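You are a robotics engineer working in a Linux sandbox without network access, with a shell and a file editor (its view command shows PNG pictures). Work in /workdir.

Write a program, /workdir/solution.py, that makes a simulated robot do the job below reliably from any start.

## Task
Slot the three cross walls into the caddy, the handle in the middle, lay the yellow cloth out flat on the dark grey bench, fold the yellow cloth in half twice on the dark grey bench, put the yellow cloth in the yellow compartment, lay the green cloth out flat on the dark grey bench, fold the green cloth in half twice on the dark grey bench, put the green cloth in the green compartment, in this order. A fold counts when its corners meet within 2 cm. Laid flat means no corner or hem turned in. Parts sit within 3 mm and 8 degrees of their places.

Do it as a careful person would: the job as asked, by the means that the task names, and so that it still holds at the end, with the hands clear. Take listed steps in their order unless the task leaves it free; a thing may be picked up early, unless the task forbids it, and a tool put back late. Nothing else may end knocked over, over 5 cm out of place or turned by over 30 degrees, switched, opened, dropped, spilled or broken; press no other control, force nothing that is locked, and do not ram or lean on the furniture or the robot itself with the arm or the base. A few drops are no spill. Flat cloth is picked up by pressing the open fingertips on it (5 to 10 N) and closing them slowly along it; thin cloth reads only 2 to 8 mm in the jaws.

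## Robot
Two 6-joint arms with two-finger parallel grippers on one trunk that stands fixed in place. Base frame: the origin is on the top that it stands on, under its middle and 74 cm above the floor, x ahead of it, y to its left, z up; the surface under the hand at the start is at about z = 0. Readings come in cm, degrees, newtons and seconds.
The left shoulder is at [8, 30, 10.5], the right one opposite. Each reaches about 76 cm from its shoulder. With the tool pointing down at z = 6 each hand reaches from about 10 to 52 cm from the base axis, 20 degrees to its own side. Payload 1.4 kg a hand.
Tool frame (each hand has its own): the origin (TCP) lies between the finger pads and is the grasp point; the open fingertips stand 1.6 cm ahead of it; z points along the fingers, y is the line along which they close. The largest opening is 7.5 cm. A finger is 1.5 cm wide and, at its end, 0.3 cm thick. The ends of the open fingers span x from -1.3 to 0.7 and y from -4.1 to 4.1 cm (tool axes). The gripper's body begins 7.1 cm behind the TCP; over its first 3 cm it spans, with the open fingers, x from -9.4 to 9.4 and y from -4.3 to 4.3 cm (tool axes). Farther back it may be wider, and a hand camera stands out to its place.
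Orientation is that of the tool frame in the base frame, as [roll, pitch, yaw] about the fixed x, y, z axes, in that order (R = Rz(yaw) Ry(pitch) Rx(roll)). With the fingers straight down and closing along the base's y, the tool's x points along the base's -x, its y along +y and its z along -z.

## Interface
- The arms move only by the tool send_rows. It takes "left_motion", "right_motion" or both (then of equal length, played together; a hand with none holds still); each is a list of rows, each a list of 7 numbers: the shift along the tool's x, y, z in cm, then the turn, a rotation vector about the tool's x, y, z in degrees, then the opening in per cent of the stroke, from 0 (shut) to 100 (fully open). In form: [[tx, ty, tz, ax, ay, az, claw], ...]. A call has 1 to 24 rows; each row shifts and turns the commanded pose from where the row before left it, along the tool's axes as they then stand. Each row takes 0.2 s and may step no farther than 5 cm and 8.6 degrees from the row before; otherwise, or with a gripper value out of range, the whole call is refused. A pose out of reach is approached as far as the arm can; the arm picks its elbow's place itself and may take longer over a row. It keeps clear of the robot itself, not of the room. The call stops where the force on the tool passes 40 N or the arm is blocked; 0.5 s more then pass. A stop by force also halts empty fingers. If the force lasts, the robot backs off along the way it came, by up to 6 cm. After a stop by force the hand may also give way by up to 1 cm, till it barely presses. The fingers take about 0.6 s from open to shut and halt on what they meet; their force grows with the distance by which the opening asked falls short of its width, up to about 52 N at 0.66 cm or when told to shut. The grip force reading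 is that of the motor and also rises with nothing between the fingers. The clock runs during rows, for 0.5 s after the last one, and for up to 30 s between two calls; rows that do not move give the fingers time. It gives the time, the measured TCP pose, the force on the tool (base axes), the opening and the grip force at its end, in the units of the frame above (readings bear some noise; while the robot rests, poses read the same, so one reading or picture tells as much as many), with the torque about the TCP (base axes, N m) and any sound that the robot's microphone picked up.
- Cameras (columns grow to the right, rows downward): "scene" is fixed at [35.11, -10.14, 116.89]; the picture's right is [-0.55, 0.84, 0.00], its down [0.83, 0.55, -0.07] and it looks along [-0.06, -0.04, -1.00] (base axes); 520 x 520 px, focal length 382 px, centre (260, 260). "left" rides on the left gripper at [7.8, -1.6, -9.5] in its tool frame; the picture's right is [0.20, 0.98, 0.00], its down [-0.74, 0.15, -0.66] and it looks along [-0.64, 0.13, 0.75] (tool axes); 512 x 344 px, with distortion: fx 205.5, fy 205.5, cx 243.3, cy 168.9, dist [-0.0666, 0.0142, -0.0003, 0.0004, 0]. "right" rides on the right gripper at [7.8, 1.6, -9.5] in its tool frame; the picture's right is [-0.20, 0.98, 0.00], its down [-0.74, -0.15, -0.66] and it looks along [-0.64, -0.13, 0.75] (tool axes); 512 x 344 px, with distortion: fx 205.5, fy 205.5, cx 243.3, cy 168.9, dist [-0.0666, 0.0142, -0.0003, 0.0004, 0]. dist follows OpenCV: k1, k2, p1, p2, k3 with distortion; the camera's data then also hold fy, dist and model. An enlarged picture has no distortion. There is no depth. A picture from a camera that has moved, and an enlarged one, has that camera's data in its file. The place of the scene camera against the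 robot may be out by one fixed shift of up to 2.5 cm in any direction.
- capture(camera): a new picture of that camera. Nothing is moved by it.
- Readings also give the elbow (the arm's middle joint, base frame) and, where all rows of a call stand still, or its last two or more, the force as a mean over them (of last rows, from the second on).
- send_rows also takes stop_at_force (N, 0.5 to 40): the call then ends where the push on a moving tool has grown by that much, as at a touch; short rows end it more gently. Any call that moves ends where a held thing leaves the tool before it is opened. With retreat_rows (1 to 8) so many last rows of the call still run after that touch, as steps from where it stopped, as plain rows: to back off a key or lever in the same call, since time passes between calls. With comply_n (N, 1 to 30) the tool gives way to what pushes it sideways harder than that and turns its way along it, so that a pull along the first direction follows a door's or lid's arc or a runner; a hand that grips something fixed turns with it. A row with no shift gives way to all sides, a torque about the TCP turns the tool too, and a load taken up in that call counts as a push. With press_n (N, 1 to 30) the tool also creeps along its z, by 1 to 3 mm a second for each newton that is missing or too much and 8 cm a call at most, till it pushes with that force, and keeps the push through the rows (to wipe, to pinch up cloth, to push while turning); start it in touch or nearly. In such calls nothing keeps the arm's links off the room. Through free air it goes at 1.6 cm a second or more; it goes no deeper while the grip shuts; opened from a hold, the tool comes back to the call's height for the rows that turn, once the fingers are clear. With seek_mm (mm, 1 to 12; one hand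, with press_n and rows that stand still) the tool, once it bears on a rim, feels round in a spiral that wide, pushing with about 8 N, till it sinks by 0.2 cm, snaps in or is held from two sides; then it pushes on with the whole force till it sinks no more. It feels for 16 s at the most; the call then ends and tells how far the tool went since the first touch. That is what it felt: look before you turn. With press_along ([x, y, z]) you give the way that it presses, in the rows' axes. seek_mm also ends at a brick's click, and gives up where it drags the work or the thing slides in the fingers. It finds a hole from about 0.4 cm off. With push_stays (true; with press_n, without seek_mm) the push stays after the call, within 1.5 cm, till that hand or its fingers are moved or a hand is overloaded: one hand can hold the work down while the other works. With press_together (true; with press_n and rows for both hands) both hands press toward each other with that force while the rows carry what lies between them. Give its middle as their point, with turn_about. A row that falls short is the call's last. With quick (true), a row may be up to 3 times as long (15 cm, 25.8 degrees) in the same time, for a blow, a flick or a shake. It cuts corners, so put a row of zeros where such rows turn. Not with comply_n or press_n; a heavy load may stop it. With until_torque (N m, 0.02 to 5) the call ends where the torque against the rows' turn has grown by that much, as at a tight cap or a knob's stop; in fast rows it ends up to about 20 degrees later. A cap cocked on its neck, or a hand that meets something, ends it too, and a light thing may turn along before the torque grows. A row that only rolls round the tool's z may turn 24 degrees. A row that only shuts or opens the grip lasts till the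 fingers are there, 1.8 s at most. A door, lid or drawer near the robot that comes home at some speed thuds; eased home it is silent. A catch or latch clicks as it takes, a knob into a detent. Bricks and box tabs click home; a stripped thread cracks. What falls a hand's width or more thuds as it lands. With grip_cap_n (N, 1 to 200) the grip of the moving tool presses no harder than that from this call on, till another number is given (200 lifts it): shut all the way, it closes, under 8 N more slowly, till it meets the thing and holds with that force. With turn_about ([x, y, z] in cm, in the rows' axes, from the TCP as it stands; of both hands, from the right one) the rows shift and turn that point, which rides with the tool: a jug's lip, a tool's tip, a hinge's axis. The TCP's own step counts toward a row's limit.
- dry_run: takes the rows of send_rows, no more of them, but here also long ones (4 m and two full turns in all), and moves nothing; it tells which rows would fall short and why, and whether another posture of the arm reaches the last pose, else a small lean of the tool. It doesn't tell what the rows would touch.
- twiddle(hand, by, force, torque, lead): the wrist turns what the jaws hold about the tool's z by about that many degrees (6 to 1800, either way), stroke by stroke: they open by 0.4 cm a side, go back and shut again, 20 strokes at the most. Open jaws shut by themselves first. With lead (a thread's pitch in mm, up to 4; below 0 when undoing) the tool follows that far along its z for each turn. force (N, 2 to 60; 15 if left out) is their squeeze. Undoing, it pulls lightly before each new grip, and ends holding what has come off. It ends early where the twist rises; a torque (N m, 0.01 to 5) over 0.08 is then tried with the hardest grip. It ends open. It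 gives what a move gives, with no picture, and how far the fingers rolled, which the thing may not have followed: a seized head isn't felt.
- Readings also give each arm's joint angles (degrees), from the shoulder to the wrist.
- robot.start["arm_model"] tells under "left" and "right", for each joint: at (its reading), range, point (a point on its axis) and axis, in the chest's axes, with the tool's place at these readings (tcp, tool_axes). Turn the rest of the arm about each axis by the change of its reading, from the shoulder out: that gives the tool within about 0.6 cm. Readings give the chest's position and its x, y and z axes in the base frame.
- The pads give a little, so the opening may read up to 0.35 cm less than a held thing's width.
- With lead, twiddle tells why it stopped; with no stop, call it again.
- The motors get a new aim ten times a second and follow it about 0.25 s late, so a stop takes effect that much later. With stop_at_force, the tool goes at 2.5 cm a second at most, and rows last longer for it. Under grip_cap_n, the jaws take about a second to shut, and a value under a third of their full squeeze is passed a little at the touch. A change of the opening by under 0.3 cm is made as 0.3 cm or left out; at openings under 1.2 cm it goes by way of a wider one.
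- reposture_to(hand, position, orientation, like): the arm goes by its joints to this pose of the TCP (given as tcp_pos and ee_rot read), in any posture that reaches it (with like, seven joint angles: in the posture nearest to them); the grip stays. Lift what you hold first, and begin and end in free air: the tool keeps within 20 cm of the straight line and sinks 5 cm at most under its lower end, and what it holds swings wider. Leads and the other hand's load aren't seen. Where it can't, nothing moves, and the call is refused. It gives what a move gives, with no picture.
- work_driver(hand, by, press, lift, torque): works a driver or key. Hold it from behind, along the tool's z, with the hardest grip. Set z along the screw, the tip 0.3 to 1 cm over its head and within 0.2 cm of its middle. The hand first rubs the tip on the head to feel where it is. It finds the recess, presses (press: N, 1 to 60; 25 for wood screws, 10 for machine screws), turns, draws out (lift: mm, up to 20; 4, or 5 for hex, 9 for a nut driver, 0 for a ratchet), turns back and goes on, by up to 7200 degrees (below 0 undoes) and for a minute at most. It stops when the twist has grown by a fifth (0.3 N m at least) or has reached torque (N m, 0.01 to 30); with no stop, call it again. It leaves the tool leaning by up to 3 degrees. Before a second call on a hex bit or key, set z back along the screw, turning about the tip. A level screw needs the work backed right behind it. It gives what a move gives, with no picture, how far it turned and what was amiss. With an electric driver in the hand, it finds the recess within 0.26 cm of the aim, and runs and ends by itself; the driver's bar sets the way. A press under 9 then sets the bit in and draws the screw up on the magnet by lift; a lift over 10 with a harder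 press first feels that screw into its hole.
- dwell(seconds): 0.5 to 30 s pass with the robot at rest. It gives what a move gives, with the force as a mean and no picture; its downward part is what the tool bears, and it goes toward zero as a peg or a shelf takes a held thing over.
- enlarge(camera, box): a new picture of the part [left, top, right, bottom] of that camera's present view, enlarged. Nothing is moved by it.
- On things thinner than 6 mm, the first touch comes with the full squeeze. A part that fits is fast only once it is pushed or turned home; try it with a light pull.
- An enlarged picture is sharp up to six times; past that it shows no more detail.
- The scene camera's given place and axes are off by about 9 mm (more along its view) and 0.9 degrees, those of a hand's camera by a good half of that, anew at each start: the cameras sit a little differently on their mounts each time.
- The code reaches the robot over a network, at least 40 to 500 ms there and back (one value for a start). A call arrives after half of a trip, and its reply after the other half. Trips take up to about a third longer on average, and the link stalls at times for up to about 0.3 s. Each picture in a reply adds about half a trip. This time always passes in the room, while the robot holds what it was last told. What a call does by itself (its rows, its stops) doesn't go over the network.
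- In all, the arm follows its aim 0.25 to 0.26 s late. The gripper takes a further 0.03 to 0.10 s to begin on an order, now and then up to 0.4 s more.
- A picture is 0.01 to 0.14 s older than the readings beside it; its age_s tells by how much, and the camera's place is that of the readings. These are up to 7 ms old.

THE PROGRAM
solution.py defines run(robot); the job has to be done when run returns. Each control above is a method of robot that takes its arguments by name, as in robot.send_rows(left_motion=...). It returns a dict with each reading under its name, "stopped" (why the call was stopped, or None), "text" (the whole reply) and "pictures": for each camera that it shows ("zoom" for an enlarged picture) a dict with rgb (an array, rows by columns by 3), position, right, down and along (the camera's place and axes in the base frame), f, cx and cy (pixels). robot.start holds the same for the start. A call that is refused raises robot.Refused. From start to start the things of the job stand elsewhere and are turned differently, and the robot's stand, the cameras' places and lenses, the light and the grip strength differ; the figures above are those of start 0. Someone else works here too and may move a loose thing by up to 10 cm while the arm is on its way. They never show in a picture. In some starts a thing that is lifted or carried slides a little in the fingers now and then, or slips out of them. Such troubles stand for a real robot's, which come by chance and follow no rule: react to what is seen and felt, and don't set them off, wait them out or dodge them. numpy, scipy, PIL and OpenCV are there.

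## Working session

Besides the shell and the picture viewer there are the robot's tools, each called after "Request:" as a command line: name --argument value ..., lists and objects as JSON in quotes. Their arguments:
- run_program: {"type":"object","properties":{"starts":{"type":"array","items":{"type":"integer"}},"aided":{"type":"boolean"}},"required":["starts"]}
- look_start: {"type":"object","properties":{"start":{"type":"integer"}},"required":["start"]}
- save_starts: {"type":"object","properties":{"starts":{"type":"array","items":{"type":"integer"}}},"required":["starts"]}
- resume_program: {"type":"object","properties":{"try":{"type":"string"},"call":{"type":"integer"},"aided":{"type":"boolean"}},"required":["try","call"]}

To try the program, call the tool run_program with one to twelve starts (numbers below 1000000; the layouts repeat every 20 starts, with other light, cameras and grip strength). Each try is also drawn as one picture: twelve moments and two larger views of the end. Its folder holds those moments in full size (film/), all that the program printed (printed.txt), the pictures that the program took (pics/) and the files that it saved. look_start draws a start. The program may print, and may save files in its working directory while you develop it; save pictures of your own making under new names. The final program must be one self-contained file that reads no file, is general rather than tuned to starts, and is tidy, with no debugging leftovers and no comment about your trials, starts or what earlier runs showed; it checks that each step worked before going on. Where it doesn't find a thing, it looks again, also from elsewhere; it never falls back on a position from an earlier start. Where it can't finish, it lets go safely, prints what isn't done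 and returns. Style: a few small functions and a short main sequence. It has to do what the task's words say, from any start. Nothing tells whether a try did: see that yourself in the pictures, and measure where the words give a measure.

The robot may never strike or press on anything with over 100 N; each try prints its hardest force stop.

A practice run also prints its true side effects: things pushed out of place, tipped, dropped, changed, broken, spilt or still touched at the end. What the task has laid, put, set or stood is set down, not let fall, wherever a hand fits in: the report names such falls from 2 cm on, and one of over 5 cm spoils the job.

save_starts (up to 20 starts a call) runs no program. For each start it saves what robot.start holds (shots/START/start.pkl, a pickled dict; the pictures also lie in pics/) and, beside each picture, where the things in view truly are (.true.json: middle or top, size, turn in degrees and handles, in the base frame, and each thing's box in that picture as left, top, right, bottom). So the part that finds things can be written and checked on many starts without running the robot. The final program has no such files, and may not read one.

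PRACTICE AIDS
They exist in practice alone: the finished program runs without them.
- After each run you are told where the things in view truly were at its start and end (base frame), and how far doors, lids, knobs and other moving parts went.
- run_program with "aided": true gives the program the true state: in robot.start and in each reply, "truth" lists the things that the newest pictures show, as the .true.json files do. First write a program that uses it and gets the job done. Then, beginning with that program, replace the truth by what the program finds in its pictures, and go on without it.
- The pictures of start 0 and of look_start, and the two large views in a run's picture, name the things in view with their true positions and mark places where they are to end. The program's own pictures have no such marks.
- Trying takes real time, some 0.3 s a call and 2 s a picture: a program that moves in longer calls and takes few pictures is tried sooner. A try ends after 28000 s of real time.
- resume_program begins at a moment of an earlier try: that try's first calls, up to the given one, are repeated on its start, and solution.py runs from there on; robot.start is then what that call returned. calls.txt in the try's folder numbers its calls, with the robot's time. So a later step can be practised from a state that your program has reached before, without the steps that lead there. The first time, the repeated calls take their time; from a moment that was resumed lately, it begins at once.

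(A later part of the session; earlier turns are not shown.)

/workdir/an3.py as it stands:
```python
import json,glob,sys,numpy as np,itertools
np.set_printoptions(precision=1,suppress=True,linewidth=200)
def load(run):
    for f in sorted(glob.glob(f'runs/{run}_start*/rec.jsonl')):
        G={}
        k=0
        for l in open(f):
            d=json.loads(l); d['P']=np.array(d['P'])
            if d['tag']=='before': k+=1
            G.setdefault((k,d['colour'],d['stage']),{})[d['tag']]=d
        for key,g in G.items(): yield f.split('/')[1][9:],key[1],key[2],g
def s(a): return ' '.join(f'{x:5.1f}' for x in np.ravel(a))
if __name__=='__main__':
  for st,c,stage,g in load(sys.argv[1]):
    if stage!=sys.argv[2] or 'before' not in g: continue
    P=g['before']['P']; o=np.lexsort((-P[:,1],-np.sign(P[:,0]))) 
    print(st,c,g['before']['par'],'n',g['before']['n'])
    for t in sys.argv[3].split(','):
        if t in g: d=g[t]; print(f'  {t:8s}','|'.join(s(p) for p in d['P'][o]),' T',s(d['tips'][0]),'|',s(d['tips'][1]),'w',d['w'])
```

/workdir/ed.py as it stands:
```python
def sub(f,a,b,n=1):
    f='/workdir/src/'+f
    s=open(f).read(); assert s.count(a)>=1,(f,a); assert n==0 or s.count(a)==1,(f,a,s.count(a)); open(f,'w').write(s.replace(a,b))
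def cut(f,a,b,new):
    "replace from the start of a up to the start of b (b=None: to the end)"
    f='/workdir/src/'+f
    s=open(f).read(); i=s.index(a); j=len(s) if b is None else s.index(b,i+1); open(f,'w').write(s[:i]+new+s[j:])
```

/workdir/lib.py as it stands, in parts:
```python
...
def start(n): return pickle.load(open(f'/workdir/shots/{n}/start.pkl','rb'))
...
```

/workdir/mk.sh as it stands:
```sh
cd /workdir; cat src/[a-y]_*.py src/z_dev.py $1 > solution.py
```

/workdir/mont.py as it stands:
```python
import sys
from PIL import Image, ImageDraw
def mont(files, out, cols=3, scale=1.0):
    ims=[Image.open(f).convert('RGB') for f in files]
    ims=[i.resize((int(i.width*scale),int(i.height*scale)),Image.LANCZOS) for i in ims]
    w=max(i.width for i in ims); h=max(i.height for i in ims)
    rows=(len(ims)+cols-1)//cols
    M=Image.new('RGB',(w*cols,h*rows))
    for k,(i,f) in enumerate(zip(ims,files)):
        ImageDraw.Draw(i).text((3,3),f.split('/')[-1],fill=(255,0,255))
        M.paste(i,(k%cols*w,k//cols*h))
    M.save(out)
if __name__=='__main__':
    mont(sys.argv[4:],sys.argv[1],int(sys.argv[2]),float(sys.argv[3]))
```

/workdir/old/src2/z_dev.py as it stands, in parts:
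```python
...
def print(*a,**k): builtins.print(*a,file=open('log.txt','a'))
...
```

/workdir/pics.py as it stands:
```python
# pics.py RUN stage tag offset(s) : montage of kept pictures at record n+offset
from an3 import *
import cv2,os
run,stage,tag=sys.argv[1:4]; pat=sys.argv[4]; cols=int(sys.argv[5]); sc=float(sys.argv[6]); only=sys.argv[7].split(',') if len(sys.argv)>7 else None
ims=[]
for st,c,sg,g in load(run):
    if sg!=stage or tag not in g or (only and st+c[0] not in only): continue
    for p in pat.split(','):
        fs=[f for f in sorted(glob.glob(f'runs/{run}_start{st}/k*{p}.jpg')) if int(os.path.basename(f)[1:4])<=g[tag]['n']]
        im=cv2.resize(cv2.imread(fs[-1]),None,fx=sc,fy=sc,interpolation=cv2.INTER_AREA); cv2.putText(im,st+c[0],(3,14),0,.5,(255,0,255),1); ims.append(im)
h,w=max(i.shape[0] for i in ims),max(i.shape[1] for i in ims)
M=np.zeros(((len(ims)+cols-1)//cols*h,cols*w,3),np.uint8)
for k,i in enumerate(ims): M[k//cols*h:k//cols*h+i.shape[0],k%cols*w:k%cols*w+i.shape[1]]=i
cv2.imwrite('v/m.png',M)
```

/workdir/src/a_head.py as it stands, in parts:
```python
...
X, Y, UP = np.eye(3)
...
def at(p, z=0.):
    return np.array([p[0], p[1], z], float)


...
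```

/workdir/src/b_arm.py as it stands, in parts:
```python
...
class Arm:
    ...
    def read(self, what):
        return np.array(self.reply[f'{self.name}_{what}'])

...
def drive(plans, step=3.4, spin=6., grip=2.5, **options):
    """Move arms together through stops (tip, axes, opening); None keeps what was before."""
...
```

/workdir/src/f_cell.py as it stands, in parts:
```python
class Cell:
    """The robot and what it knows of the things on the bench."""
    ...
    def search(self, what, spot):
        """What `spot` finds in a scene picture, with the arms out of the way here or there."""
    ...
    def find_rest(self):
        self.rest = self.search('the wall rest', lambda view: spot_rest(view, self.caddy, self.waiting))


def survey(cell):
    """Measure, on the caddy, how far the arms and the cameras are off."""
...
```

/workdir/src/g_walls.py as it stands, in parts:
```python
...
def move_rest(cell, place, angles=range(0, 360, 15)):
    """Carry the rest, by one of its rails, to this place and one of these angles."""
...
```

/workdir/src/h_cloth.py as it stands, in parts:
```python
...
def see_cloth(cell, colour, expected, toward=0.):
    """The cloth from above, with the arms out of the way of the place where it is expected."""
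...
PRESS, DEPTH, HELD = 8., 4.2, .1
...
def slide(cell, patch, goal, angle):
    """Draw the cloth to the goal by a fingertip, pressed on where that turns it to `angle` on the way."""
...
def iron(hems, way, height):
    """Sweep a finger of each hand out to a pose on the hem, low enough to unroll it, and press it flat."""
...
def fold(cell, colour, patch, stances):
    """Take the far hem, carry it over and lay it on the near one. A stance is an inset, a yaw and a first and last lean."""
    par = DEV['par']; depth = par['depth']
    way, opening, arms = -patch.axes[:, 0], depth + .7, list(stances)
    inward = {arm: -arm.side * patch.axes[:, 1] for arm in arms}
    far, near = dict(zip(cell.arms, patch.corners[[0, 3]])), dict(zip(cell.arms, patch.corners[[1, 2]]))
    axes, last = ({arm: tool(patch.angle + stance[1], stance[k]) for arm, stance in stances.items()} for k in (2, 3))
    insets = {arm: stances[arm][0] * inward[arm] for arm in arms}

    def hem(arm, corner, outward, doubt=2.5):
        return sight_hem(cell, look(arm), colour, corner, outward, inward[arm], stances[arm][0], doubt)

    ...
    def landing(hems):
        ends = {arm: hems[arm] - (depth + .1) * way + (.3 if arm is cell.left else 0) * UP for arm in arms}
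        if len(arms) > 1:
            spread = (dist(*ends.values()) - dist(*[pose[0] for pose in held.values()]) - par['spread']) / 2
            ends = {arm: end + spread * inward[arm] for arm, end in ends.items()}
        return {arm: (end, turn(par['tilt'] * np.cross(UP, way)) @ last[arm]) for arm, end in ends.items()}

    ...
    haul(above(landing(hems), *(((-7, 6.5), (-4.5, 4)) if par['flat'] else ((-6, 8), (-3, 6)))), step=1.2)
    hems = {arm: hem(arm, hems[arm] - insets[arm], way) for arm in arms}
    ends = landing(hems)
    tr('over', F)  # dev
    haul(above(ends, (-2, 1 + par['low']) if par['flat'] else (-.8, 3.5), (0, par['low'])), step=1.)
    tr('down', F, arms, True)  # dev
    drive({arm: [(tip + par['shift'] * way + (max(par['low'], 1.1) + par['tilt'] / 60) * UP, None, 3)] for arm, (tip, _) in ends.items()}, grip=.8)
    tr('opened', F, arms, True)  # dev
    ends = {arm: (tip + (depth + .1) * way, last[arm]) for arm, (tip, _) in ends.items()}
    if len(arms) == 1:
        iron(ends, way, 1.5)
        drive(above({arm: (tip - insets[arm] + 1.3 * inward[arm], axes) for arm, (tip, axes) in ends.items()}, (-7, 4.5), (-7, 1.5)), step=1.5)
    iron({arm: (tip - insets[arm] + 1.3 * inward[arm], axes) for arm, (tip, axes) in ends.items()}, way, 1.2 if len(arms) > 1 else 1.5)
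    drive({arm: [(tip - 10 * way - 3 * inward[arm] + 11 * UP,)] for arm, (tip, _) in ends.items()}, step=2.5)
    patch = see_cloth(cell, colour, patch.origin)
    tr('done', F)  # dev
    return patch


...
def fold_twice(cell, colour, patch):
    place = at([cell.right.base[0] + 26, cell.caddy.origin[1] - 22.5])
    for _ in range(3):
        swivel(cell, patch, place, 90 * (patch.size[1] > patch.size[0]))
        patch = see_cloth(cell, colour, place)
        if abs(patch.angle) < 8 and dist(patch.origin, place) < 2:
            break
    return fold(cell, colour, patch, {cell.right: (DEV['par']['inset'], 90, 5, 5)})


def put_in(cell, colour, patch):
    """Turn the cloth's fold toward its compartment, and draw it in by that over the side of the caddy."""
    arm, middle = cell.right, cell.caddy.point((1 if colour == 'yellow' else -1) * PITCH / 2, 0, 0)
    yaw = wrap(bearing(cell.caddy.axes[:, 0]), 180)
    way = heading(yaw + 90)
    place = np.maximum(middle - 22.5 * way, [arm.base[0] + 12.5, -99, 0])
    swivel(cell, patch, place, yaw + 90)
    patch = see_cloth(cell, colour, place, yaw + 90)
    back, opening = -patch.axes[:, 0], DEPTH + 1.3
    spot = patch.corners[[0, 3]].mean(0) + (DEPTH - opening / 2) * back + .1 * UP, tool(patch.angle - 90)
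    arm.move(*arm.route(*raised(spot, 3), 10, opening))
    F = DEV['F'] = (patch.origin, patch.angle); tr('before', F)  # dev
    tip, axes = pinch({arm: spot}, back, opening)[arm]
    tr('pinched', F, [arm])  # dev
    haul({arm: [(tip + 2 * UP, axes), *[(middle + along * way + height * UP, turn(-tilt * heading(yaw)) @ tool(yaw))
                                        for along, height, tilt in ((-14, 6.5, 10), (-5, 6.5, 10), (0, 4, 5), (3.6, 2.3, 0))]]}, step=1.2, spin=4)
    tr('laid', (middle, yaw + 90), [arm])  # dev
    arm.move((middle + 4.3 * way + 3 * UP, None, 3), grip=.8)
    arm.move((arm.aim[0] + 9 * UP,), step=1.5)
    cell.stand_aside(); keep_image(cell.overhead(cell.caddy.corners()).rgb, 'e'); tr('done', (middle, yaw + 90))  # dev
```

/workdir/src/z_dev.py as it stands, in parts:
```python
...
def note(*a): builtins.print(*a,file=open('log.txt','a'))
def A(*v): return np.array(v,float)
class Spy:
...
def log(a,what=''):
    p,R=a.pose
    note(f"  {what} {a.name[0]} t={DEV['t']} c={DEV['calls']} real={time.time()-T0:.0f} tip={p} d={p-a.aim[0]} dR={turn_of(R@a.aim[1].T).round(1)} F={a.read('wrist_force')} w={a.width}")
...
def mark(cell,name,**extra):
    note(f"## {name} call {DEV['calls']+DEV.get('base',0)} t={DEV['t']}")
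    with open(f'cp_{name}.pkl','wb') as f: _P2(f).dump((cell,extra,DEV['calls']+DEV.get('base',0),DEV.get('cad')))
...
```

View /workdir/v/m1.png

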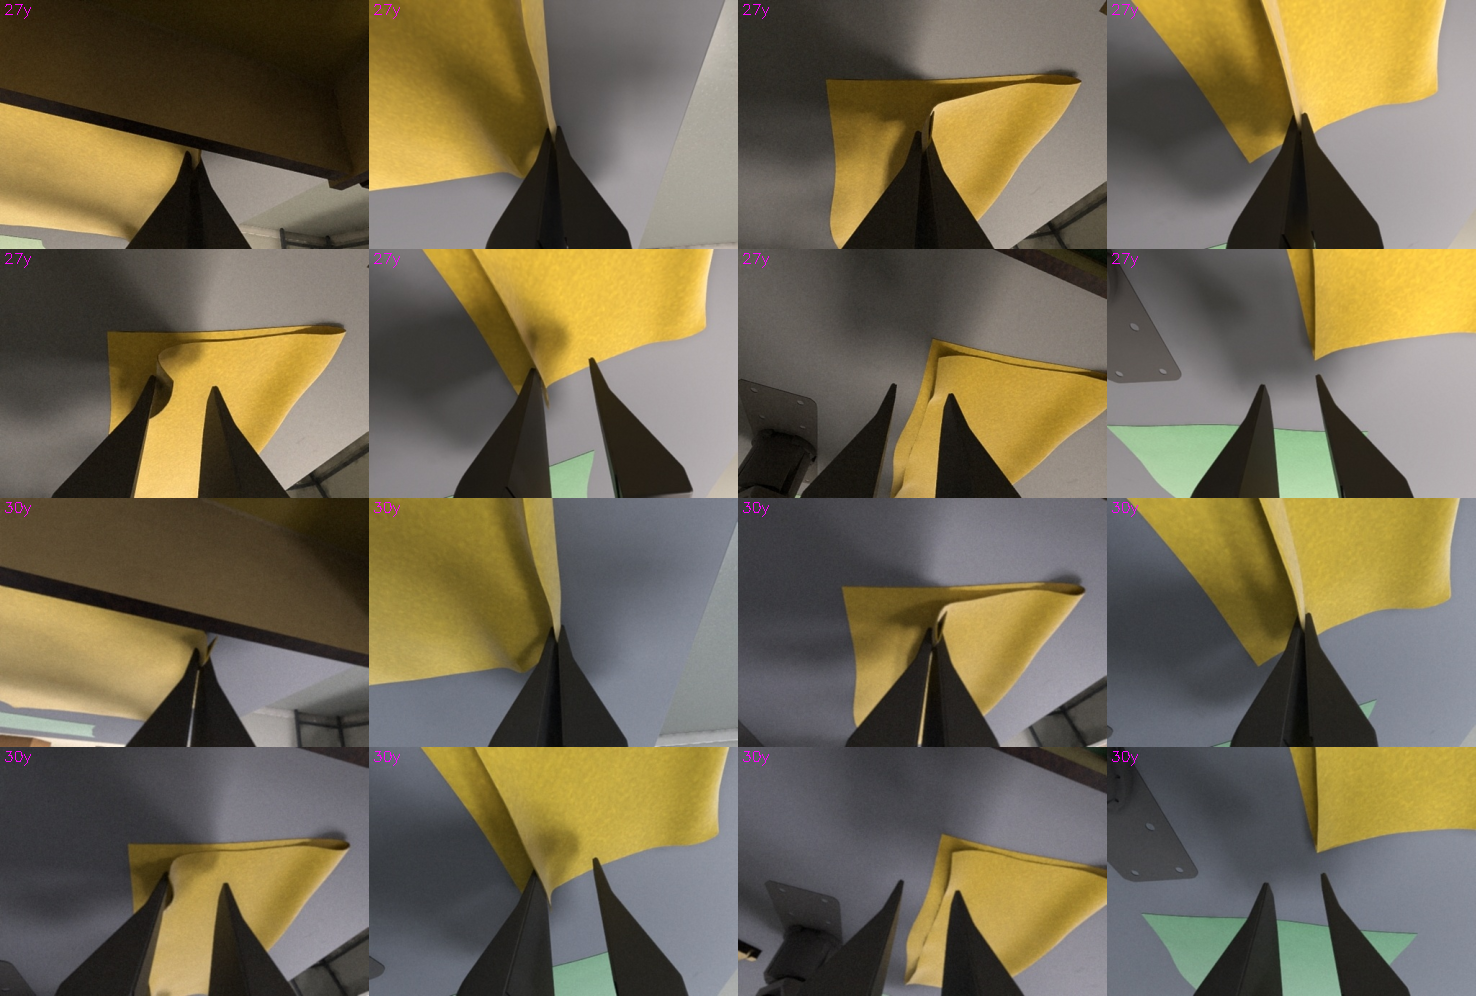

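View /workdir/v/m.png

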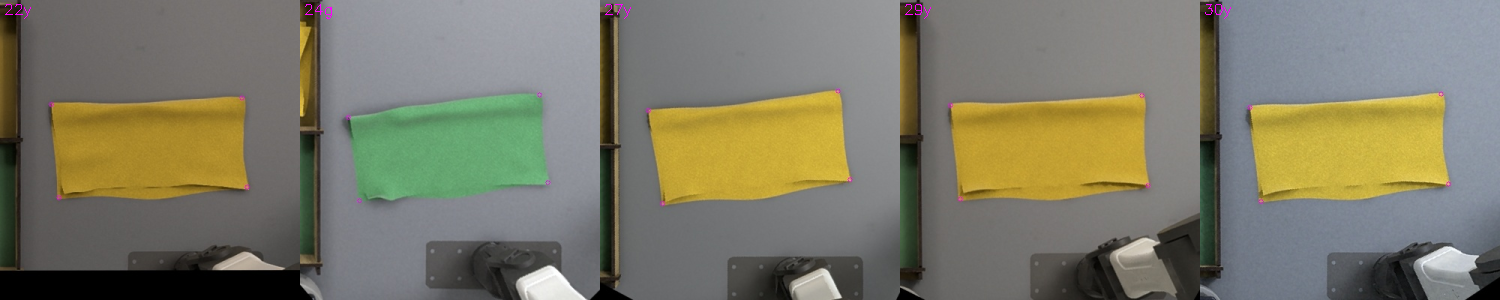

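```bash
cd /workdir && cat > an6.py <<'E'
from an3 import *
for st,c,sg,g in load(sys.argv[1]):
    if sg!='in' or 'done' not in g: continue
    line=f'{st:>2s}{c[0]} w{g["pinched"]["w"][1]:.2f} '
    for t in ('before','pinched','done'):
        P=g[t]['P']; line+=f" | {max(np.linalg.norm(a-b) for a in P for b in P):4.1f}"
        if t!='pinched': Q=P-at0(P) if 0 else P-np.r_[P.mean(0)[:2],0]; line+=' '+' '.join(f'({q[0]:.1f} {q[1]:.1f} {q[2]:.1f})' for q in Q)
    print(line,g['done']['P'].mean(0)[:2],g['done']['top'])
E
python3 an6.py 057; python3 pics.py 057 in done e 4 .75 24g,25g,26g,27g,30g,29g,22g,26y
```

```text
22y w0.74  |  4.7 (-2.4 2.3 0.1) (1.6 -0.3 0.2) (0.4 -0.8 0.1) (0.4 -1.3 0.6) |  4.6 |  4.5 (-1.7 2.4 0.8) (1.5 -0.4 0.7) (-0.7 -0.8 0.6) (1.0 -1.2 0.7) [-6.9 -6. ] 3.5
22g w0.86  |  3.2 (-0.6 0.0 0.3) (0.0 -1.5 0.2) (-0.5 0.1 0.1) (1.1 1.3 1.2) |  3.2 |  5.4 (-0.5 0.1 1.0) (-0.4 -1.9 0.9) (-0.2 -1.5 0.6) (1.2 3.2 1.4) [-7.2 -6.5] 3.6
23y w0.78  |  6.4 (-1.1 3.2 0.5) (0.4 -0.9 0.6) (-2.1 -0.3 0.1) (2.7 -1.9 0.1) |  6.5 |  6.5 (-1.1 1.8 1.3) (-0.2 -0.5 1.0) (-2.6 -0.5 0.6) (3.9 -0.9 0.6) [-6.1 -7.9] 4.6
23g w0.62  | 10.5 (-0.2 -1.0 0.2) (2.1 6.3 0.2) (-2.1 -3.4 0.1) (0.2 -1.9 2.2) | 10.8 | 10.9 (0.4 -2.0 0.7) (1.9 5.8 0.8) (-2.3 -4.2 0.6) (0.1 0.4 3.1) [-3.9 -1.3] 3.8
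24y w0.86  |  7.6 (-1.8 -0.8 0.6) (-0.7 -1.3 0.1) (-2.0 -0.0 0.1) (4.6 2.1 3.1) |  7.7 |  4.2 (-0.9 0.0 1.3) (-0.1 -0.7 0.9) (-1.3 0.1 0.6) (2.4 0.6 2.5) [-7.7 -5.5] 3.7
24g w0.31  |  2.1 (-0.7 0.2 0.7) (0.3 -0.6 0.8) (-0.7 0.2 0.1) (1.2 0.2 0.9) |  3.2 |  4.0 (0.7 -1.1 0.7) (-0.8 -0.1 0.9) (-1.9 0.1 0.6) (1.9 1.2 0.9) [-6.9 -3.8] 4.7
25y w0.34  |  3.7 (1.0 -0.4 0.7) (-1.4 -0.5 0.9) (-1.5 -0.2 0.1) (1.9 1.1 0.8) |  4.4 |  6.1 (1.3 -0.4 0.8) (-1.7 -0.4 1.0) (-2.8 0.2 0.6) (3.3 0.6 1.1) [-5.5 -7.3] 2.7
25g w0.73  |  1.7 (0.4 -0.8 0.1) (-0.6 0.7 0.2) (-0.7 0.0 0.1) (0.9 0.0 0.6) |  1.7 |  2.6 (-0.3 -0.5 2.6) (-0.3 0.7 3.6) (-0.3 -0.0 3.2) (0.8 -0.1 1.4) [-8.9 -5.2] 4.1
26y w1.07  |  2.6 (-1.6 -0.3 0.1) (0.7 -0.5 0.1) (-0.1 0.5 0.1) (0.9 0.2 0.3) |  2.9 |  3.3 (-1.0 0.0 2.3) (-0.1 0.0 0.7) (-0.9 0.4 0.6) (1.9 -0.4 0.8) [-8.1 -5. ] 3.7
26g w0.31  |  1.2 (-0.4 -0.4 0.4) (0.4 0.5 0.2) (-0.1 -0.4 0.1) (0.1 0.3 1.0) |  1.4 |  2.5 (-0.1 -0.3 1.0) (0.7 0.0 0.8) (-1.4 -0.3 0.6) (0.9 0.6 1.1) [-6.2 -5.5] 4.0
27y w0.21  | 19.1 (-2.4 2.1 0.3) (-5.3 -0.3 0.5) (-5.7 -0.7 0.1) (13.4 -1.0 0.1) | 16.6 | 16.6 (-1.5 1.1 4.3) (-4.8 0.0 4.0) (-5.0 -0.4 3.3) (11.5 -0.7 1.3) [-7.3 -7. ] 4.5
27g w0.37  |  1.8 (-0.1 -0.6 0.3) (-0.2 -0.0 0.2) (-0.1 -0.0 0.1) (0.5 0.7 1.4) |  2.2 |  3.3 (-0.4 0.0 0.8) (-0.4 -0.6 0.7) (-0.6 -0.9 0.6) (1.3 1.4 1.9) [-6.4 -7.8] 3.7
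29y w0.45  |  3.0 (-0.1 0.1 0.2) (0.0 0.4 0.2) (-1.5 0.0 0.1) (1.5 -0.5 0.2) |  2.9 |  4.6 (0.4 -0.2 0.8) (-0.3 0.8 0.8) (-2.3 0.2 0.6) (2.1 -0.9 1.0) [-6.5 -5.3] 5.0
29g w0.42  |  3.6 (0.3 1.7 0.3) (-1.0 -1.3 0.9) (-1.4 0.1 0.1) (2.1 -0.5 1.0) |  3.8 |  5.4 (1.0 1.8 0.8) (-1.0 -1.2 1.0) (-2.5 0.7 0.6) (2.6 -1.2 1.4) [-6.4 -4.3] 3.7
30y w0.38  |  4.2 (-0.3 2.0 0.3) (-0.5 0.2 0.2) (-1.0 -0.5 0.1) (1.8 -1.7 0.1) |  5.2 |  6.4 (-1.0 2.9 0.7) (-0.6 -0.2 0.8) (-1.7 -0.9 0.6) (3.3 -1.9 0.6) [-7.3 -5.7] 4.4
30g w0.24  |  2.8 (-0.1 1.7 0.3) (-0.7 -0.5 0.5) (-0.7 -0.7 0.1) (1.5 -0.5 0.5) |  2.9 |  3.7 (-0.1 1.9 0.8) (-1.1 -0.4 0.7) (-0.9 -0.6 0.6) (2.2 -1.0 1.4) [-7.4 -5.2] 5.2
31g w0.22  |  4.7 (-2.5 0.9 0.4) (0.8 0.8 0.2) (0.1 -0.2 0.1) (1.6 -1.5 0.2) |  4.9 |  4.3 (-1.5 1.6 2.4) (1.0 0.4 0.7) (-0.8 -0.5 0.6) (1.2 -1.3 0.9) [-7.5 -5.9] 3.5
```

View /workdir/v/m.png

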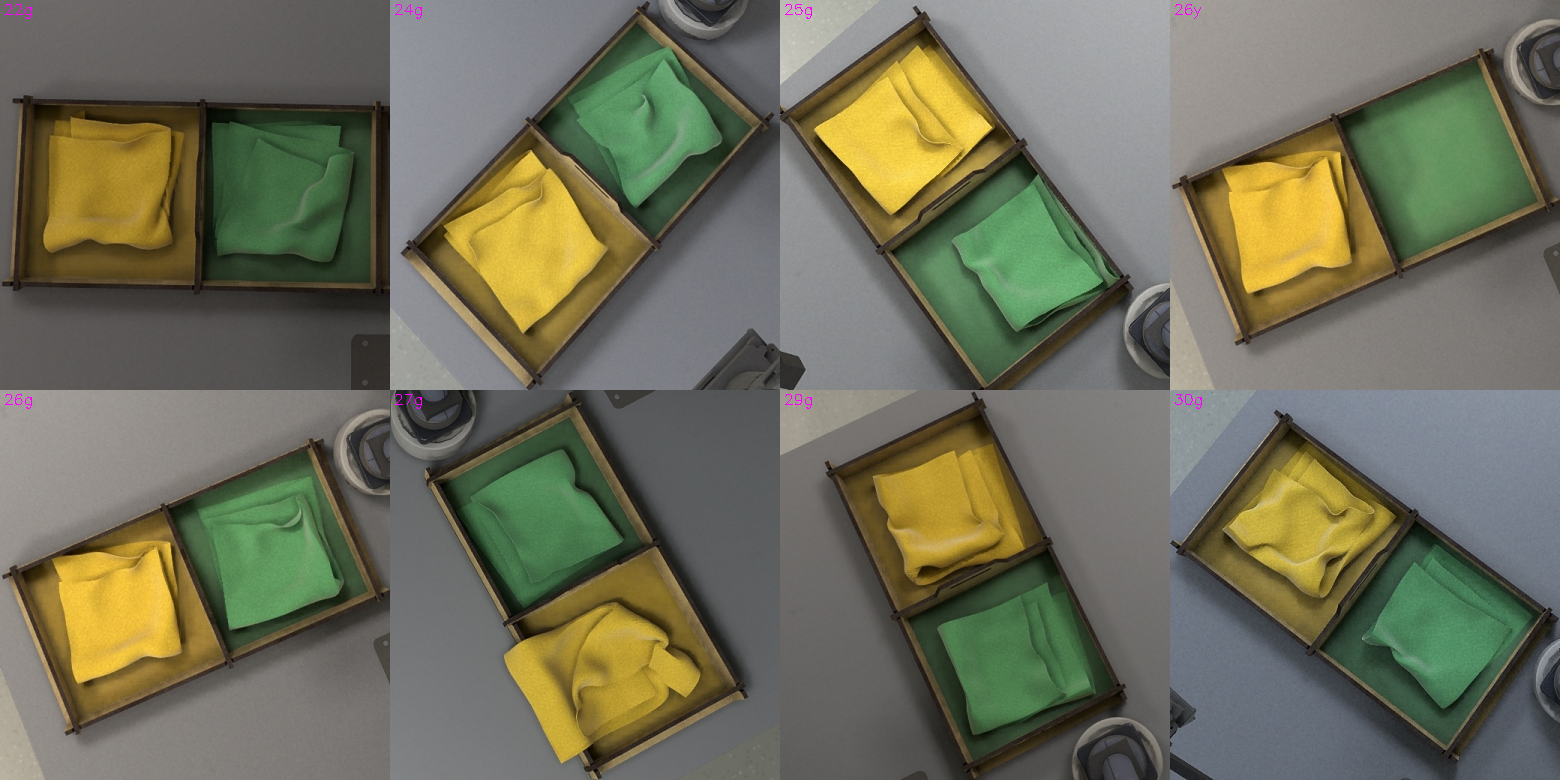

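```bash
cd /workdir && cat > an6.py <<'E'
from an3 import *
for st,c,sg,g in load(sys.argv[1]):
    if sg!='in' or 'done' not in g: continue
    line=f'{st:>2s}{c[0]} w{g["pinched"]["w"][1]:.2f} '
    for t in g:
        P=g[t]['P']; line+=f" | {t[:3]} {(P[0,0]+P[3,0]-P[1,0]-P[2,0])/2:4.1f} {P[3,0]-P[0,0]:4.1f} {P[2,0]-P[1,0]:4.1f} tip{g[t]['tips'][1][0]-P[:,0].mean():5.1f}"
    print(line)
E
python3 an6.py 057; python3 pics.py 057 in done pir,lar 4 .75 24g,25g,26g,27g,26y,29y
```

```text
22y w0.74  | bef -2.0  2.8 -1.1 tip 10.7 | pin -1.7  2.3 -1.1 tip  9.2 | lai -0.7  2.9 -2.2 tip 10.1 | don -0.8  2.7 -2.2 tip-51.6
22g w0.86  | bef  0.5  1.8 -0.6 tip 11.1 | pin  0.4  1.5 -0.0 tip  9.9 | lai  0.7  2.0  0.2 tip 10.5 | don  0.7  1.8  0.2 tip-51.7
23y w0.78  | bef  1.6  3.8 -2.5 tip 10.6 | pin  2.4  4.0 -2.1 tip 10.0 | lai  3.1  5.4 -2.4 tip  9.4 | don  2.8  4.9 -2.4 tip-52.0
23g w0.62  | bef  0.0  0.4 -4.1 tip  8.4 | pin -0.7  0.6 -5.9 tip  7.1 | lai  0.5 -0.5 -4.5 tip  7.3 | don  0.4 -0.3 -4.2 tip-54.2
24y w0.86  | bef  2.8  6.4 -1.3 tip 10.7 | pin  3.1  7.2 -0.9 tip  9.5 | lai  1.6  3.4 -1.2 tip 10.9 | don  1.5  3.3 -1.2 tip-50.3
24g w0.31  | bef  0.4  1.9 -1.0 tip 10.6 | pin  1.6  2.3 -0.6 tip 10.6 | lai  3.0  1.5 -1.1 tip 10.5 | don  2.7  1.2 -1.1 tip-51.2
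25y w0.34  | bef  2.9  0.9 -0.1 tip 11.5 | pin  3.4  1.7 -0.1 tip 10.2 | lai  4.6  2.0 -1.1 tip 10.0 | don  4.6  2.0 -1.1 tip-52.6
25g w0.73  | bef  1.3  0.5 -0.1 tip 10.9 | pin  1.1  0.8  0.1 tip 10.1 | lai  0.5  1.1 -0.0 tip 12.1 | don  0.6  1.1 -0.0 tip-49.3
26y w1.07  | bef -0.7  2.5 -0.8 tip 11.5 | pin -0.5  2.9 -0.7 tip 10.6 | lai  1.0  3.0 -0.8 tip 11.7 | don  0.9  2.9 -0.8 tip-50.4
26g w0.31  | bef -0.3  0.5 -0.5 tip 10.9 | pin -0.4  0.5 -0.3 tip  9.3 | lai  0.7  0.8 -2.2 tip  9.5 | don  0.8  1.0 -2.1 tip-52.4
27y w0.21  | bef 11.0 15.7 -0.5 tip 11.2 | pin  9.7 13.2 -0.6 tip 10.0 | lai 10.6 14.4 -0.2 tip 10.4 | don  9.9 13.0 -0.2 tip-51.0
27g w0.37  | bef  0.4  0.6  0.1 tip 11.6 | pin  0.7  1.6  0.1 tip 10.7 | lai  1.1  1.7 -0.3 tip 10.2 | don  1.0  1.7 -0.2 tip-51.8
29y w0.45  | bef  1.4  1.6 -1.5 tip 11.1 | pin  1.3  1.5 -1.5 tip 10.3 | lai  2.5  1.4 -2.1 tip 10.0 | don  2.6  1.7 -2.0 tip-51.7
29g w0.42  | bef  2.4  1.8 -0.4 tip 10.7 | pin  1.8  1.2 -0.6 tip  8.5 | lai  3.5  1.6 -1.5 tip  9.7 | don  3.5  1.6 -1.4 tip-52.0
30y w0.38  | bef  1.5  2.1 -0.5 tip 11.4 | pin  2.5  3.0 -0.6 tip 11.2 | lai  2.6  4.6 -1.3 tip 11.0 | don  2.3  4.3 -1.1 tip-50.7
30g w0.24  | bef  1.4  1.6  0.0 tip 11.3 | pin  1.2  1.6  0.2 tip  9.4 | lai  2.0  2.3  0.1 tip 10.7 | don  2.1  2.3  0.2 tip-50.7
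31g w0.22  | bef -0.9  4.1 -0.7 tip 10.8 | pin -1.1  3.6 -0.8 tip 10.9 | lai -0.2  2.9 -1.8 tip 11.0 | don -0.3  2.8 -1.8 tip-50.9
```

View /workdir/v/m.png

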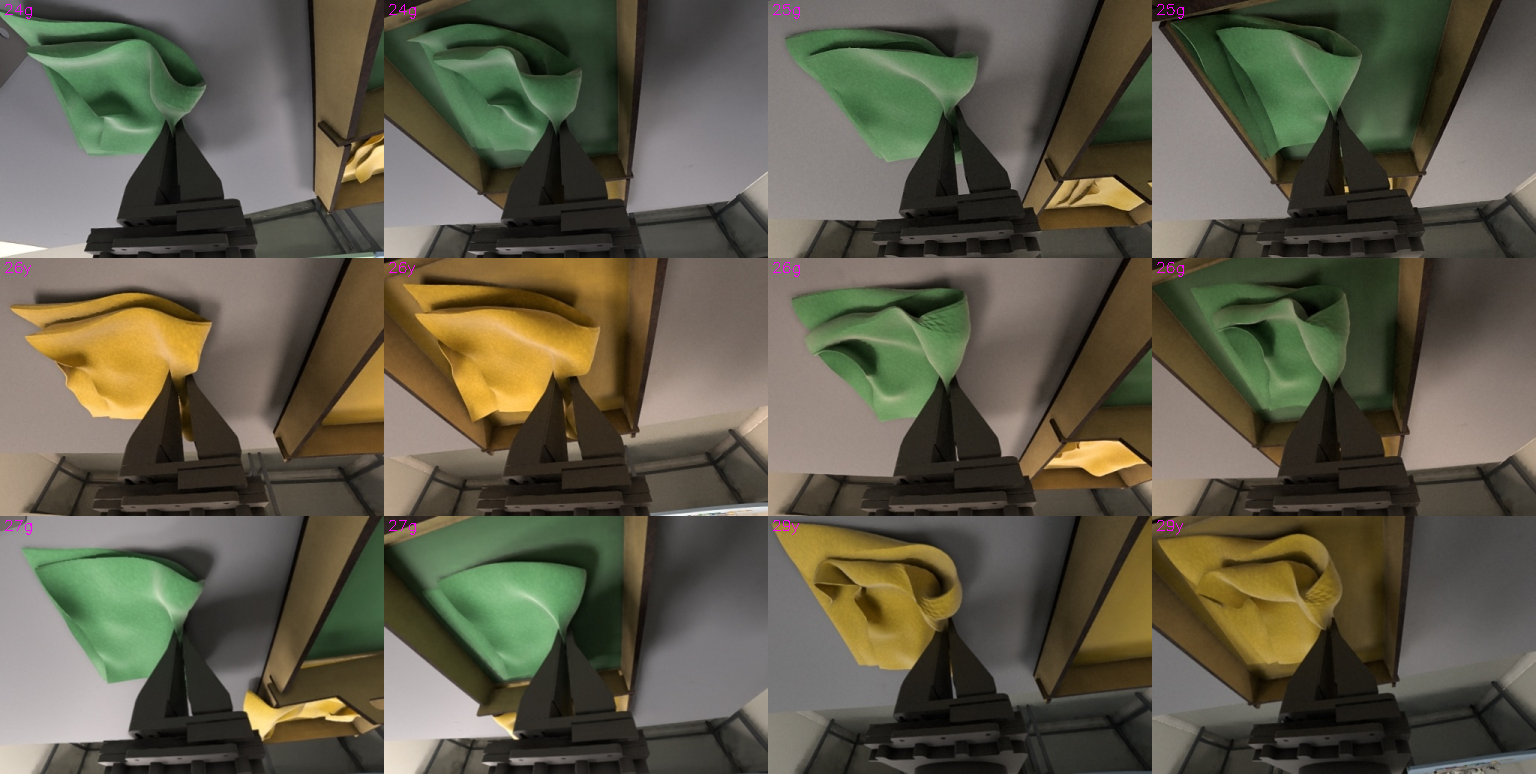

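```bash
cd /workdir && cp -r src old/src8 && PYTHONPATH=. python3 - <<'E'
from ed import *
f='h_cloth.py'
sub(f,"ends = {arm: hems[arm] - (depth + .1) * way + (.3 if arm is cell.left else 0) * UP for arm in arms}",
 "ends = {arm: hems[arm] - (depth + .1 - par['beyond'][arm is cell.right]) * way + (.3 if arm is cell.left else 0) * UP - par['aside'] * np.cross(UP, way) for arm in arms}")
sub(f,"ends = {arm: (tip + (depth + .1) * way, last[arm]) for arm, (tip, _) in ends.items()}",
 "ends = {arm: (tip + (depth + .1 - par['beyond'][arm is cell.right]) * way, last[arm]) for arm, (tip, _) in ends.items()}")
sub(f,"""    if len(arms) == 1:
        iron(ends, way, 1.5)""","""    if par['inset'] > 3:
        iron(ends, way, 1.5)""")
sub(f,"way, 1.2 if len(arms) > 1 else 1.5)","way, par['sweep'])")
sub(f,"    return fold(cell, colour, patch, {cell.right: (DEV['par']['inset'], 90, 5, 5)})",
"""    par = DEV['par']
    return fold(cell, colour, patch, {cell.left: (1.8, -90, 33, 33), cell.right: (2.6, 90, 33, 33)} if par['hands'] == 2 else {cell.right: (par['inset'], 90, 5, 5)})""")
sub(f,"back, opening = -patch.axes[:, 0], DEPTH + 1.3","par = DEV['par']; DEPTH = par['depth']; back, opening = -patch.axes[:, 0], DEPTH + 1.3")
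sub(f,"((-14, 6.5, 10), (-5, 6.5, 10), (0, 4, 5), (3.6, 2.3, 0))","((-14, par['high'], 10), (-5, par['high'], 10), (0, 4 + (par['high'] - 6.5) / 2, 5), (4.4, 2.3, 0))")
sub(f,"middle + 4.3 * way + 3 * UP","middle + 5.1 * way + 3 * UP")
E
cat > e26.py <<'E'
def run(robot):
    cell=DEV['cell']=Cell(Spy(robot))
    rng=np.random.default_rng(int(robot.start['pictures']['scene']['rgb'].astype(int).sum()))
    pick=lambda *v: v[rng.integers(len(v))]
    try:
        survey(cell); cell.find_rest()
        cell.home=cell.rest.pose; mark(cell,'rest')
        move_rest(cell,A(-10.5,-39,0))
        for colour in ('yellow','green'):
            DEV['colour']=colour; mark(cell,colour); p=None
            try:
              for stage,f in (('flat',lay_flat),('once',fold_once),('twice',fold_twice),('in',put_in)):
                par=dict(low=1.3,tilt=18,flat=1,shift=1,depth=4.2,spread=.6,inset=2.5,beyond=(.8,.1),aside=.2,sweep=1.2)
                if stage=='twice':
                    hands,inset=pick((1,2.3),(1,2.3),(2,2.6),(2,2.6),(1,3.6),(1,7))
                    par.update(hands=hands,inset=inset,low=1.5,sweep=1.5,beyond=(.5,.5),aside=0,spread=.3)
                if stage=='in': par=dict(depth=pick(2.2,3.2),high=pick(6.5,11))
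                DEV['par']=par; note('PAR',stage,par)
                DEV['stage']=stage; p=f(cell,colour,*([p] if p else [])); mark(cell,colour+stage,p=p)
            except Trouble as e:
                note('TROUBLE',e)
                if colour=='yellow':
                    for a in cell.arms: a.push=0
                    drive({a:[(None,None,3),(at(a.aim[0],10),)] for a in cell.arms})
                    slide(cell,see_cloth(cell,colour,A(30,-22,0)),A(42,-62,0),0)
    except Exception: note(traceback.format_exc())
E
bash mk.sh e26.py; cat mockc.py | head -40
```

```text
# whole pipeline offline, with a made-up cloth
import sys,pickle,os,numpy as np
from mock import Mock
def go(n,show):
    g={}; exec(open('/workdir/solution.py').read(),g); os.chdir('/workdir'); m=Mock(n)
    os.makedirs('/tmp/mock',exist_ok=True); os.chdir('/tmp/mock'); os.system('rm -f *')
    fit0=g['fit']
    g['fit']=lambda v,b,w,o=(),**k: fit0(v,b,w,o,**k) if v.size[0]==v.size[1] else (b,.5)
    g['Arm'].width=property(lambda a: float(a.read('gripper_width')) if a.read('gripper_width')>.25 else type('W',(float,),{'__lt__':lambda s,o:o>.3,'__gt__':lambda s,o:True})(.4))
    g['solve_errors']=lambda arms,s,c:(c,[1]*6)
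    S={}
    def see(cell,colour,expected,toward=0.):
        cell.stand_aside(); st=g['DEV']['stage']; k=S[colour,st]=S.get((colour,st),0)+1
        s,off={'flat':((28,28),0),'once':((14,28),-7),'twice':((28,14),0) if k==1 else ((14,14),-7),'in':((14,14),0)}[st]
        if st=='flat': expected=g['fold_place'](cell)
        return g['Patch'](g['ground_grid']((-s[0]/2,-s[1]/2),(s[0]/2,s[1]/2),.2).reshape(-1,3)@g['turn']([0,0,-ANG])+expected+[off,0,0],toward)
    g['see_cloth']=see; g['sight_hem']=lambda cell,v,c,corner,o,i,s,d=0:corner+i*s; g['tr']=lambda *a:None
    if SKIP: g['slot_wall']=lambda cell,i:(cell.slotted.append(i),cell.waiting.pop(),setattr(cell,'rest',g['rest_with'](cell.waiting).placed(*cell.rest.pose)))
    g['run'](m); L=[l for l in open('log.txt') if l.startswith(('##','== move','Trou','  File')) or 'Error' in l or 'Trouble' in l]; print(n,''.join(L)[-show:])
ANG=float(os.environ.get('ANG',0)); SKIP=int(os.environ.get('SKIP',1))
for n in sys.argv[2:]: go(int(n),int(sys.argv[1]))
```

```bash
cd /workdir && for s in 21 23 25 28; do echo "--- $s"; grep -o "^## [a-z0-9-]*\|caddy \[[^]]*\] [-0-9.]*" runs/057_start$s/log.txt | uniq | tr '\n' ';' | cut -c1-700; echo; done; for f in runs/0[3-5]*/log.txt; do awk -v f=$f '/^## /{st=$2} /STOP/{print f, st, $0}' $f; done | sed 's/runs.//; s/.log.txt//; s/; the commanded.*//; s/  */ /g' | cut -c1-140 | tail -50; grep -B12 "TROUBLE" runs/057_start31/log.txt | cut -c1-200
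```

```text
--- 21
caddy [31.01  5.87  0.  ] 0.54;## wall0;caddy [31.0, 5.5] 90.0;caddy [30.9, 5.5] 90.0;## wall1;

--- 23
caddy [29.4   5.51  0.  ] 0.26;## wall0;caddy [31.0, 5.5] 90.0;## wall1;caddy [31.0, 5.5] 90.0;## wall-1;caddy [31.0, 5.5] 90.0;## rest;## yellow;## yellowflat;## yellowonce;## yellowtwice;## yellowin;## green;## greenflat;## greenonce;## greentwice;## greenin;

--- 25
caddy [25.98  5.32  0.  ] -0.13;## wall0;caddy [26.0, 5.5] 90.0;## wall1;caddy [26.0, 5.5] 90.0;caddy [26.3, 5.5] 90.0;## wall-1;caddy [26.3, 5.5] 90.0;## rest;## yellow;## yellowflat;## yellowonce;## yellowtwice;## yellowin;## green;## greenflat;## greenonce;## greentwice;## greenin;

--- 28
caddy [24.77  5.74  0.  ] 0.63;## wall0;caddy [26.0, 5.5] 90.0;## wall1;

034_start12 STOP 13 stopped in row 4 (left hand): the held thing left the tool
037_start4 yellowtwice STOP 203 stopped in row 3 (right hand): the held thing left the tool
039_start7 yellowflat STOP 140 stopped in row 6 (right hand): the held thing left the tool
044_start9 STOP 18 stopped in row 12 (left hand): the held thing left the tool
045_start9 turned STOP 54 stopped in row 10 (right hand): the held thing left the tool
049_start2 yellowonce STOP 210 stopped in row 10 (right hand): the held thing left the tool
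049_start2 greentwice STOP 406 stopped in row 12 (right hand): the held thing left the tool
049_start3 greentwice STOP 415 stopped in row 12 (right hand): the held thing left the tool
049_start5 yellowtwice STOP 264 stopped in row 12 (right hand): the held thing left the tool
051_start3 greenflat STOP 295 stopped in row 3 (left hand): the held thing left the tool
051_start4 yellowtwice STOP 230 stopped in row 12 (right hand): the held thing left the tool
051_start4 greenonce STOP 333 stopped in row 10 (right hand): the held thing left the tool
051_start7 yellowonce STOP 218 stopped in row 3 (left hand): the held thing left the tool
051_start8 greentwice STOP 393 stopped in row 12 (right hand): the held thing left the tool
057_start23 yellowtwice STOP 275 stopped in row 12 (right hand): the held thing left the tool
057_start24 greentwice STOP 436 stopped in row 12 (right hand): the held thing left the tool
057_start25 yellowtwice STOP 283 stopped in row 12 (right hand): the held thing left the tool
057_start25 greentwice STOP 447 stopped in row 12 (right hand): the held thing left the tool
057_start31 yellow STOP 165 stopped in row 3 (right hand): the arm was blocked
057_start31 greentwice STOP 325 stopped in row 12 (right hand): the held thing left the tool
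   shares 0.51 0.51 0.63 moved [ 0.12  0.   -0.3 ] [ 0.    0.07 -0.01]
  sunk 0.10 0.10 [0.12 0.   0.1 ] true [0.   0.1  0.05] yaw 0 tilt 0 z [0.5, 4.0] caddy [31.0, 5.4] 90.0
  released [0.   0.1  0.05] yaw 0 tilt 0 z [0.5, 4.0] caddy [31.0, 5.4] 90.0
## rest call 152 t=217.3
== move rest [ 37.21 -17.55   0.75] [ -0.     0.   -64.46] -> [-13.89 -42.39   0.75] [  -0.      0.   -103.08]
   locate share 0.25 moved [ 0.02 -0.14  0.08] [ 0.07 -0.   -0.61]
  before grip r t=225.0 c=157 real=295 tip=[ 37.16 -17.73   0.67] d=[-0.06  0.01 -0.16] dR=[ 0.1 -0.1  0. ] F=[-1.2 -2.2 -0.2] w=3.67
  gripped r t=226.6 c=158 real=296 tip=[ 37.17 -17.71   0.68] d=[-0.06  0.03 -0.15] dR=[ 0.3 -0.   0.1] F=[-2.8 -1.9 -0.7] w=1.52
   locate share 0.29 moved [0.8  0.12 0.5 ] [-0.11 -0.09 -0.66]
## yellow call 164 t=243.2
PAR flat {'low': 1.5, 'tilt': 18, 'flat': 1, 'shift': 1, 'depth': 4.2, 'spread': 0.6, 'inset': 7}
   STOP 165 stopped in row 3 (right hand): the arm was blocked; the commanded pose is now the measured one
TROUBLE stopped in row 3 (right hand): the arm was blocked; the commanded pose is now the measured one
```

```bash
cd /workdir && ls runs/057_start20/*.jpg && python3 mont.py v/m.png 3 1 $(ls runs/057_start20/k*.jpg | tail -3) runs/057_start21/film/$(ls runs/057_start21/film | tail -1) runs/057_start28/film/$(ls runs/057_start28/film | tail -1) runs/057_start25/film/$(ls runs/057_start25/film | tail -1); ls runs/057_start21/film; tail -3 runs/057_start21/calls.txt
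```

```text
runs/057_start20/k001_16.jpg
runs/057_start20/k002_22.jpg
runs/057_start20/k003_23.jpg
runs/057_start20/k004_27.jpg
runs/057_start20/k005_28.jpg
runs/057_start20/k006_28.jpg
00_0s.png
01_15s.png
02_21s.png
03_28s.png
04_39s.png
05_51s.png
06_57s.png
07_70s.png
08_81s.png
09_96s.png
10_103s.png
11_112s.png
61 109.1 s send_rows
62 111.5 s send_rows
63 111.7 s capture
```

View /workdir/v/m.png

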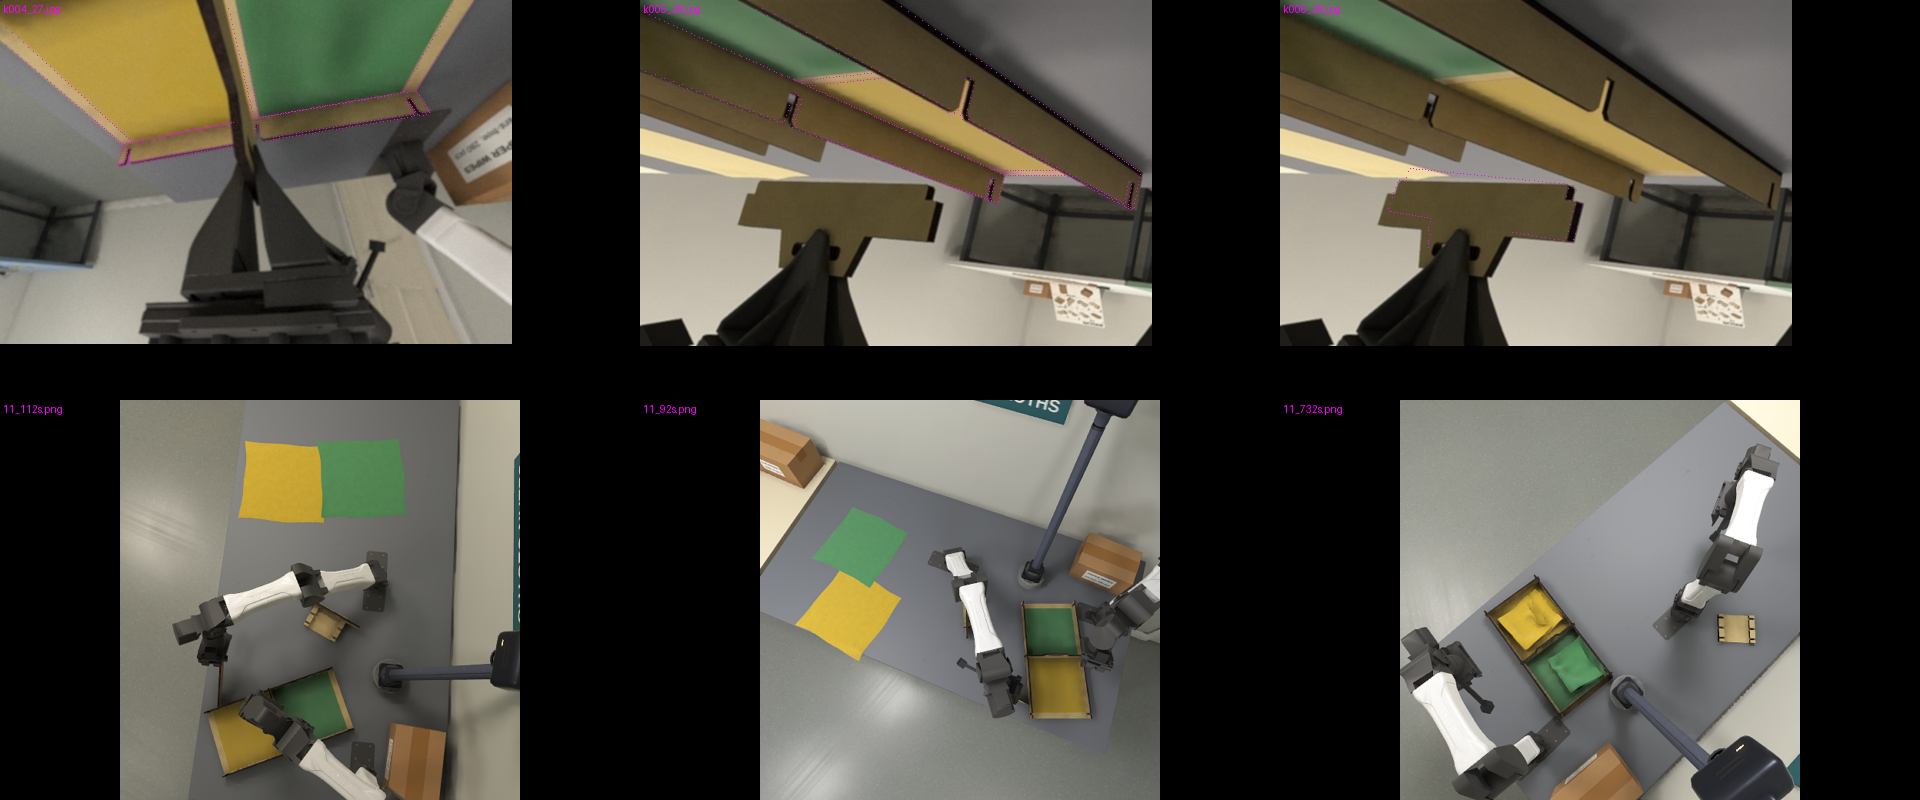

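```bash
cd /workdir && ls runs/057_start21/pics | tail -8; ls runs/057_start28/film; python3 mont.py v/m.png 4 .9 runs/057_start21/film/{09_96s,10_103s,11_112s}.png $(ls runs/057_start21/k*.jpg | tail -1) $(ls runs/057_start28/film/* | tail -3) $(ls runs/057_start28/k*.jpg | tail -1); grep "see \|TRUE" runs/057_start23/log.txt | head -0; python3 - <<'E'
import re
for s in (23,25):
    L=open(f'/workdir/runs/057_start{s}/log.txt').read().split('\n')
    print(s,[ (l[3:13]) if l.startswith('##') else re.search(r'err (\[.*\])',l)[1] for l in L if l.startswith('##') or ' err ' in l][-22:])
E
```

```text
066_right.json
066_right.png
073_left.json
073_left.png
074_zoom.json
074_zoom.png
080_right.json
080_right.png
00_0s.png
01_10s.png
02_23s.png
03_28s.png
04_29s.png
05_44s.png
06_51s.png
07_62s.png
08_68s.png
09_75s.png
10_92s.png
11_92s.png
23 ['wall0 call', 'wall1 call', 'wall-1 cal', 'rest call ', 'yellow cal', '[1.4 0.3 0.5 0.8]', '[0.3 0.4 0.3 0.3]', 'yellowflat', 'yellowonce', 'yellowtwic', 'yellowin c', 'green call', '[0.8 0.7 1.3 1.4]', '[1.  0.3 1.2 1.4]', '[0.6 0.3 0.3 0.7]', 'greenflat ', 'greenonce ', 'greentwice', 'greenin ca']
25 ['wall0 call', 'wall1 call', 'wall-1 cal', 'rest call ', 'yellow cal', '[0.1 0.5 2.7 0.8]', '[0.1 0.6 0.5 0.3]', 'yellowflat', 'yellowonce', 'yellowtwic', 'yellowin c', 'green call', '[0.1 0.6 2.1 0.4]', '[0.1 0.5 0.7 0.6]', '[0.1 0.5 0.7 0.4]', 'greenflat ', 'greenonce ', 'greentwice', 'greenin ca']
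```

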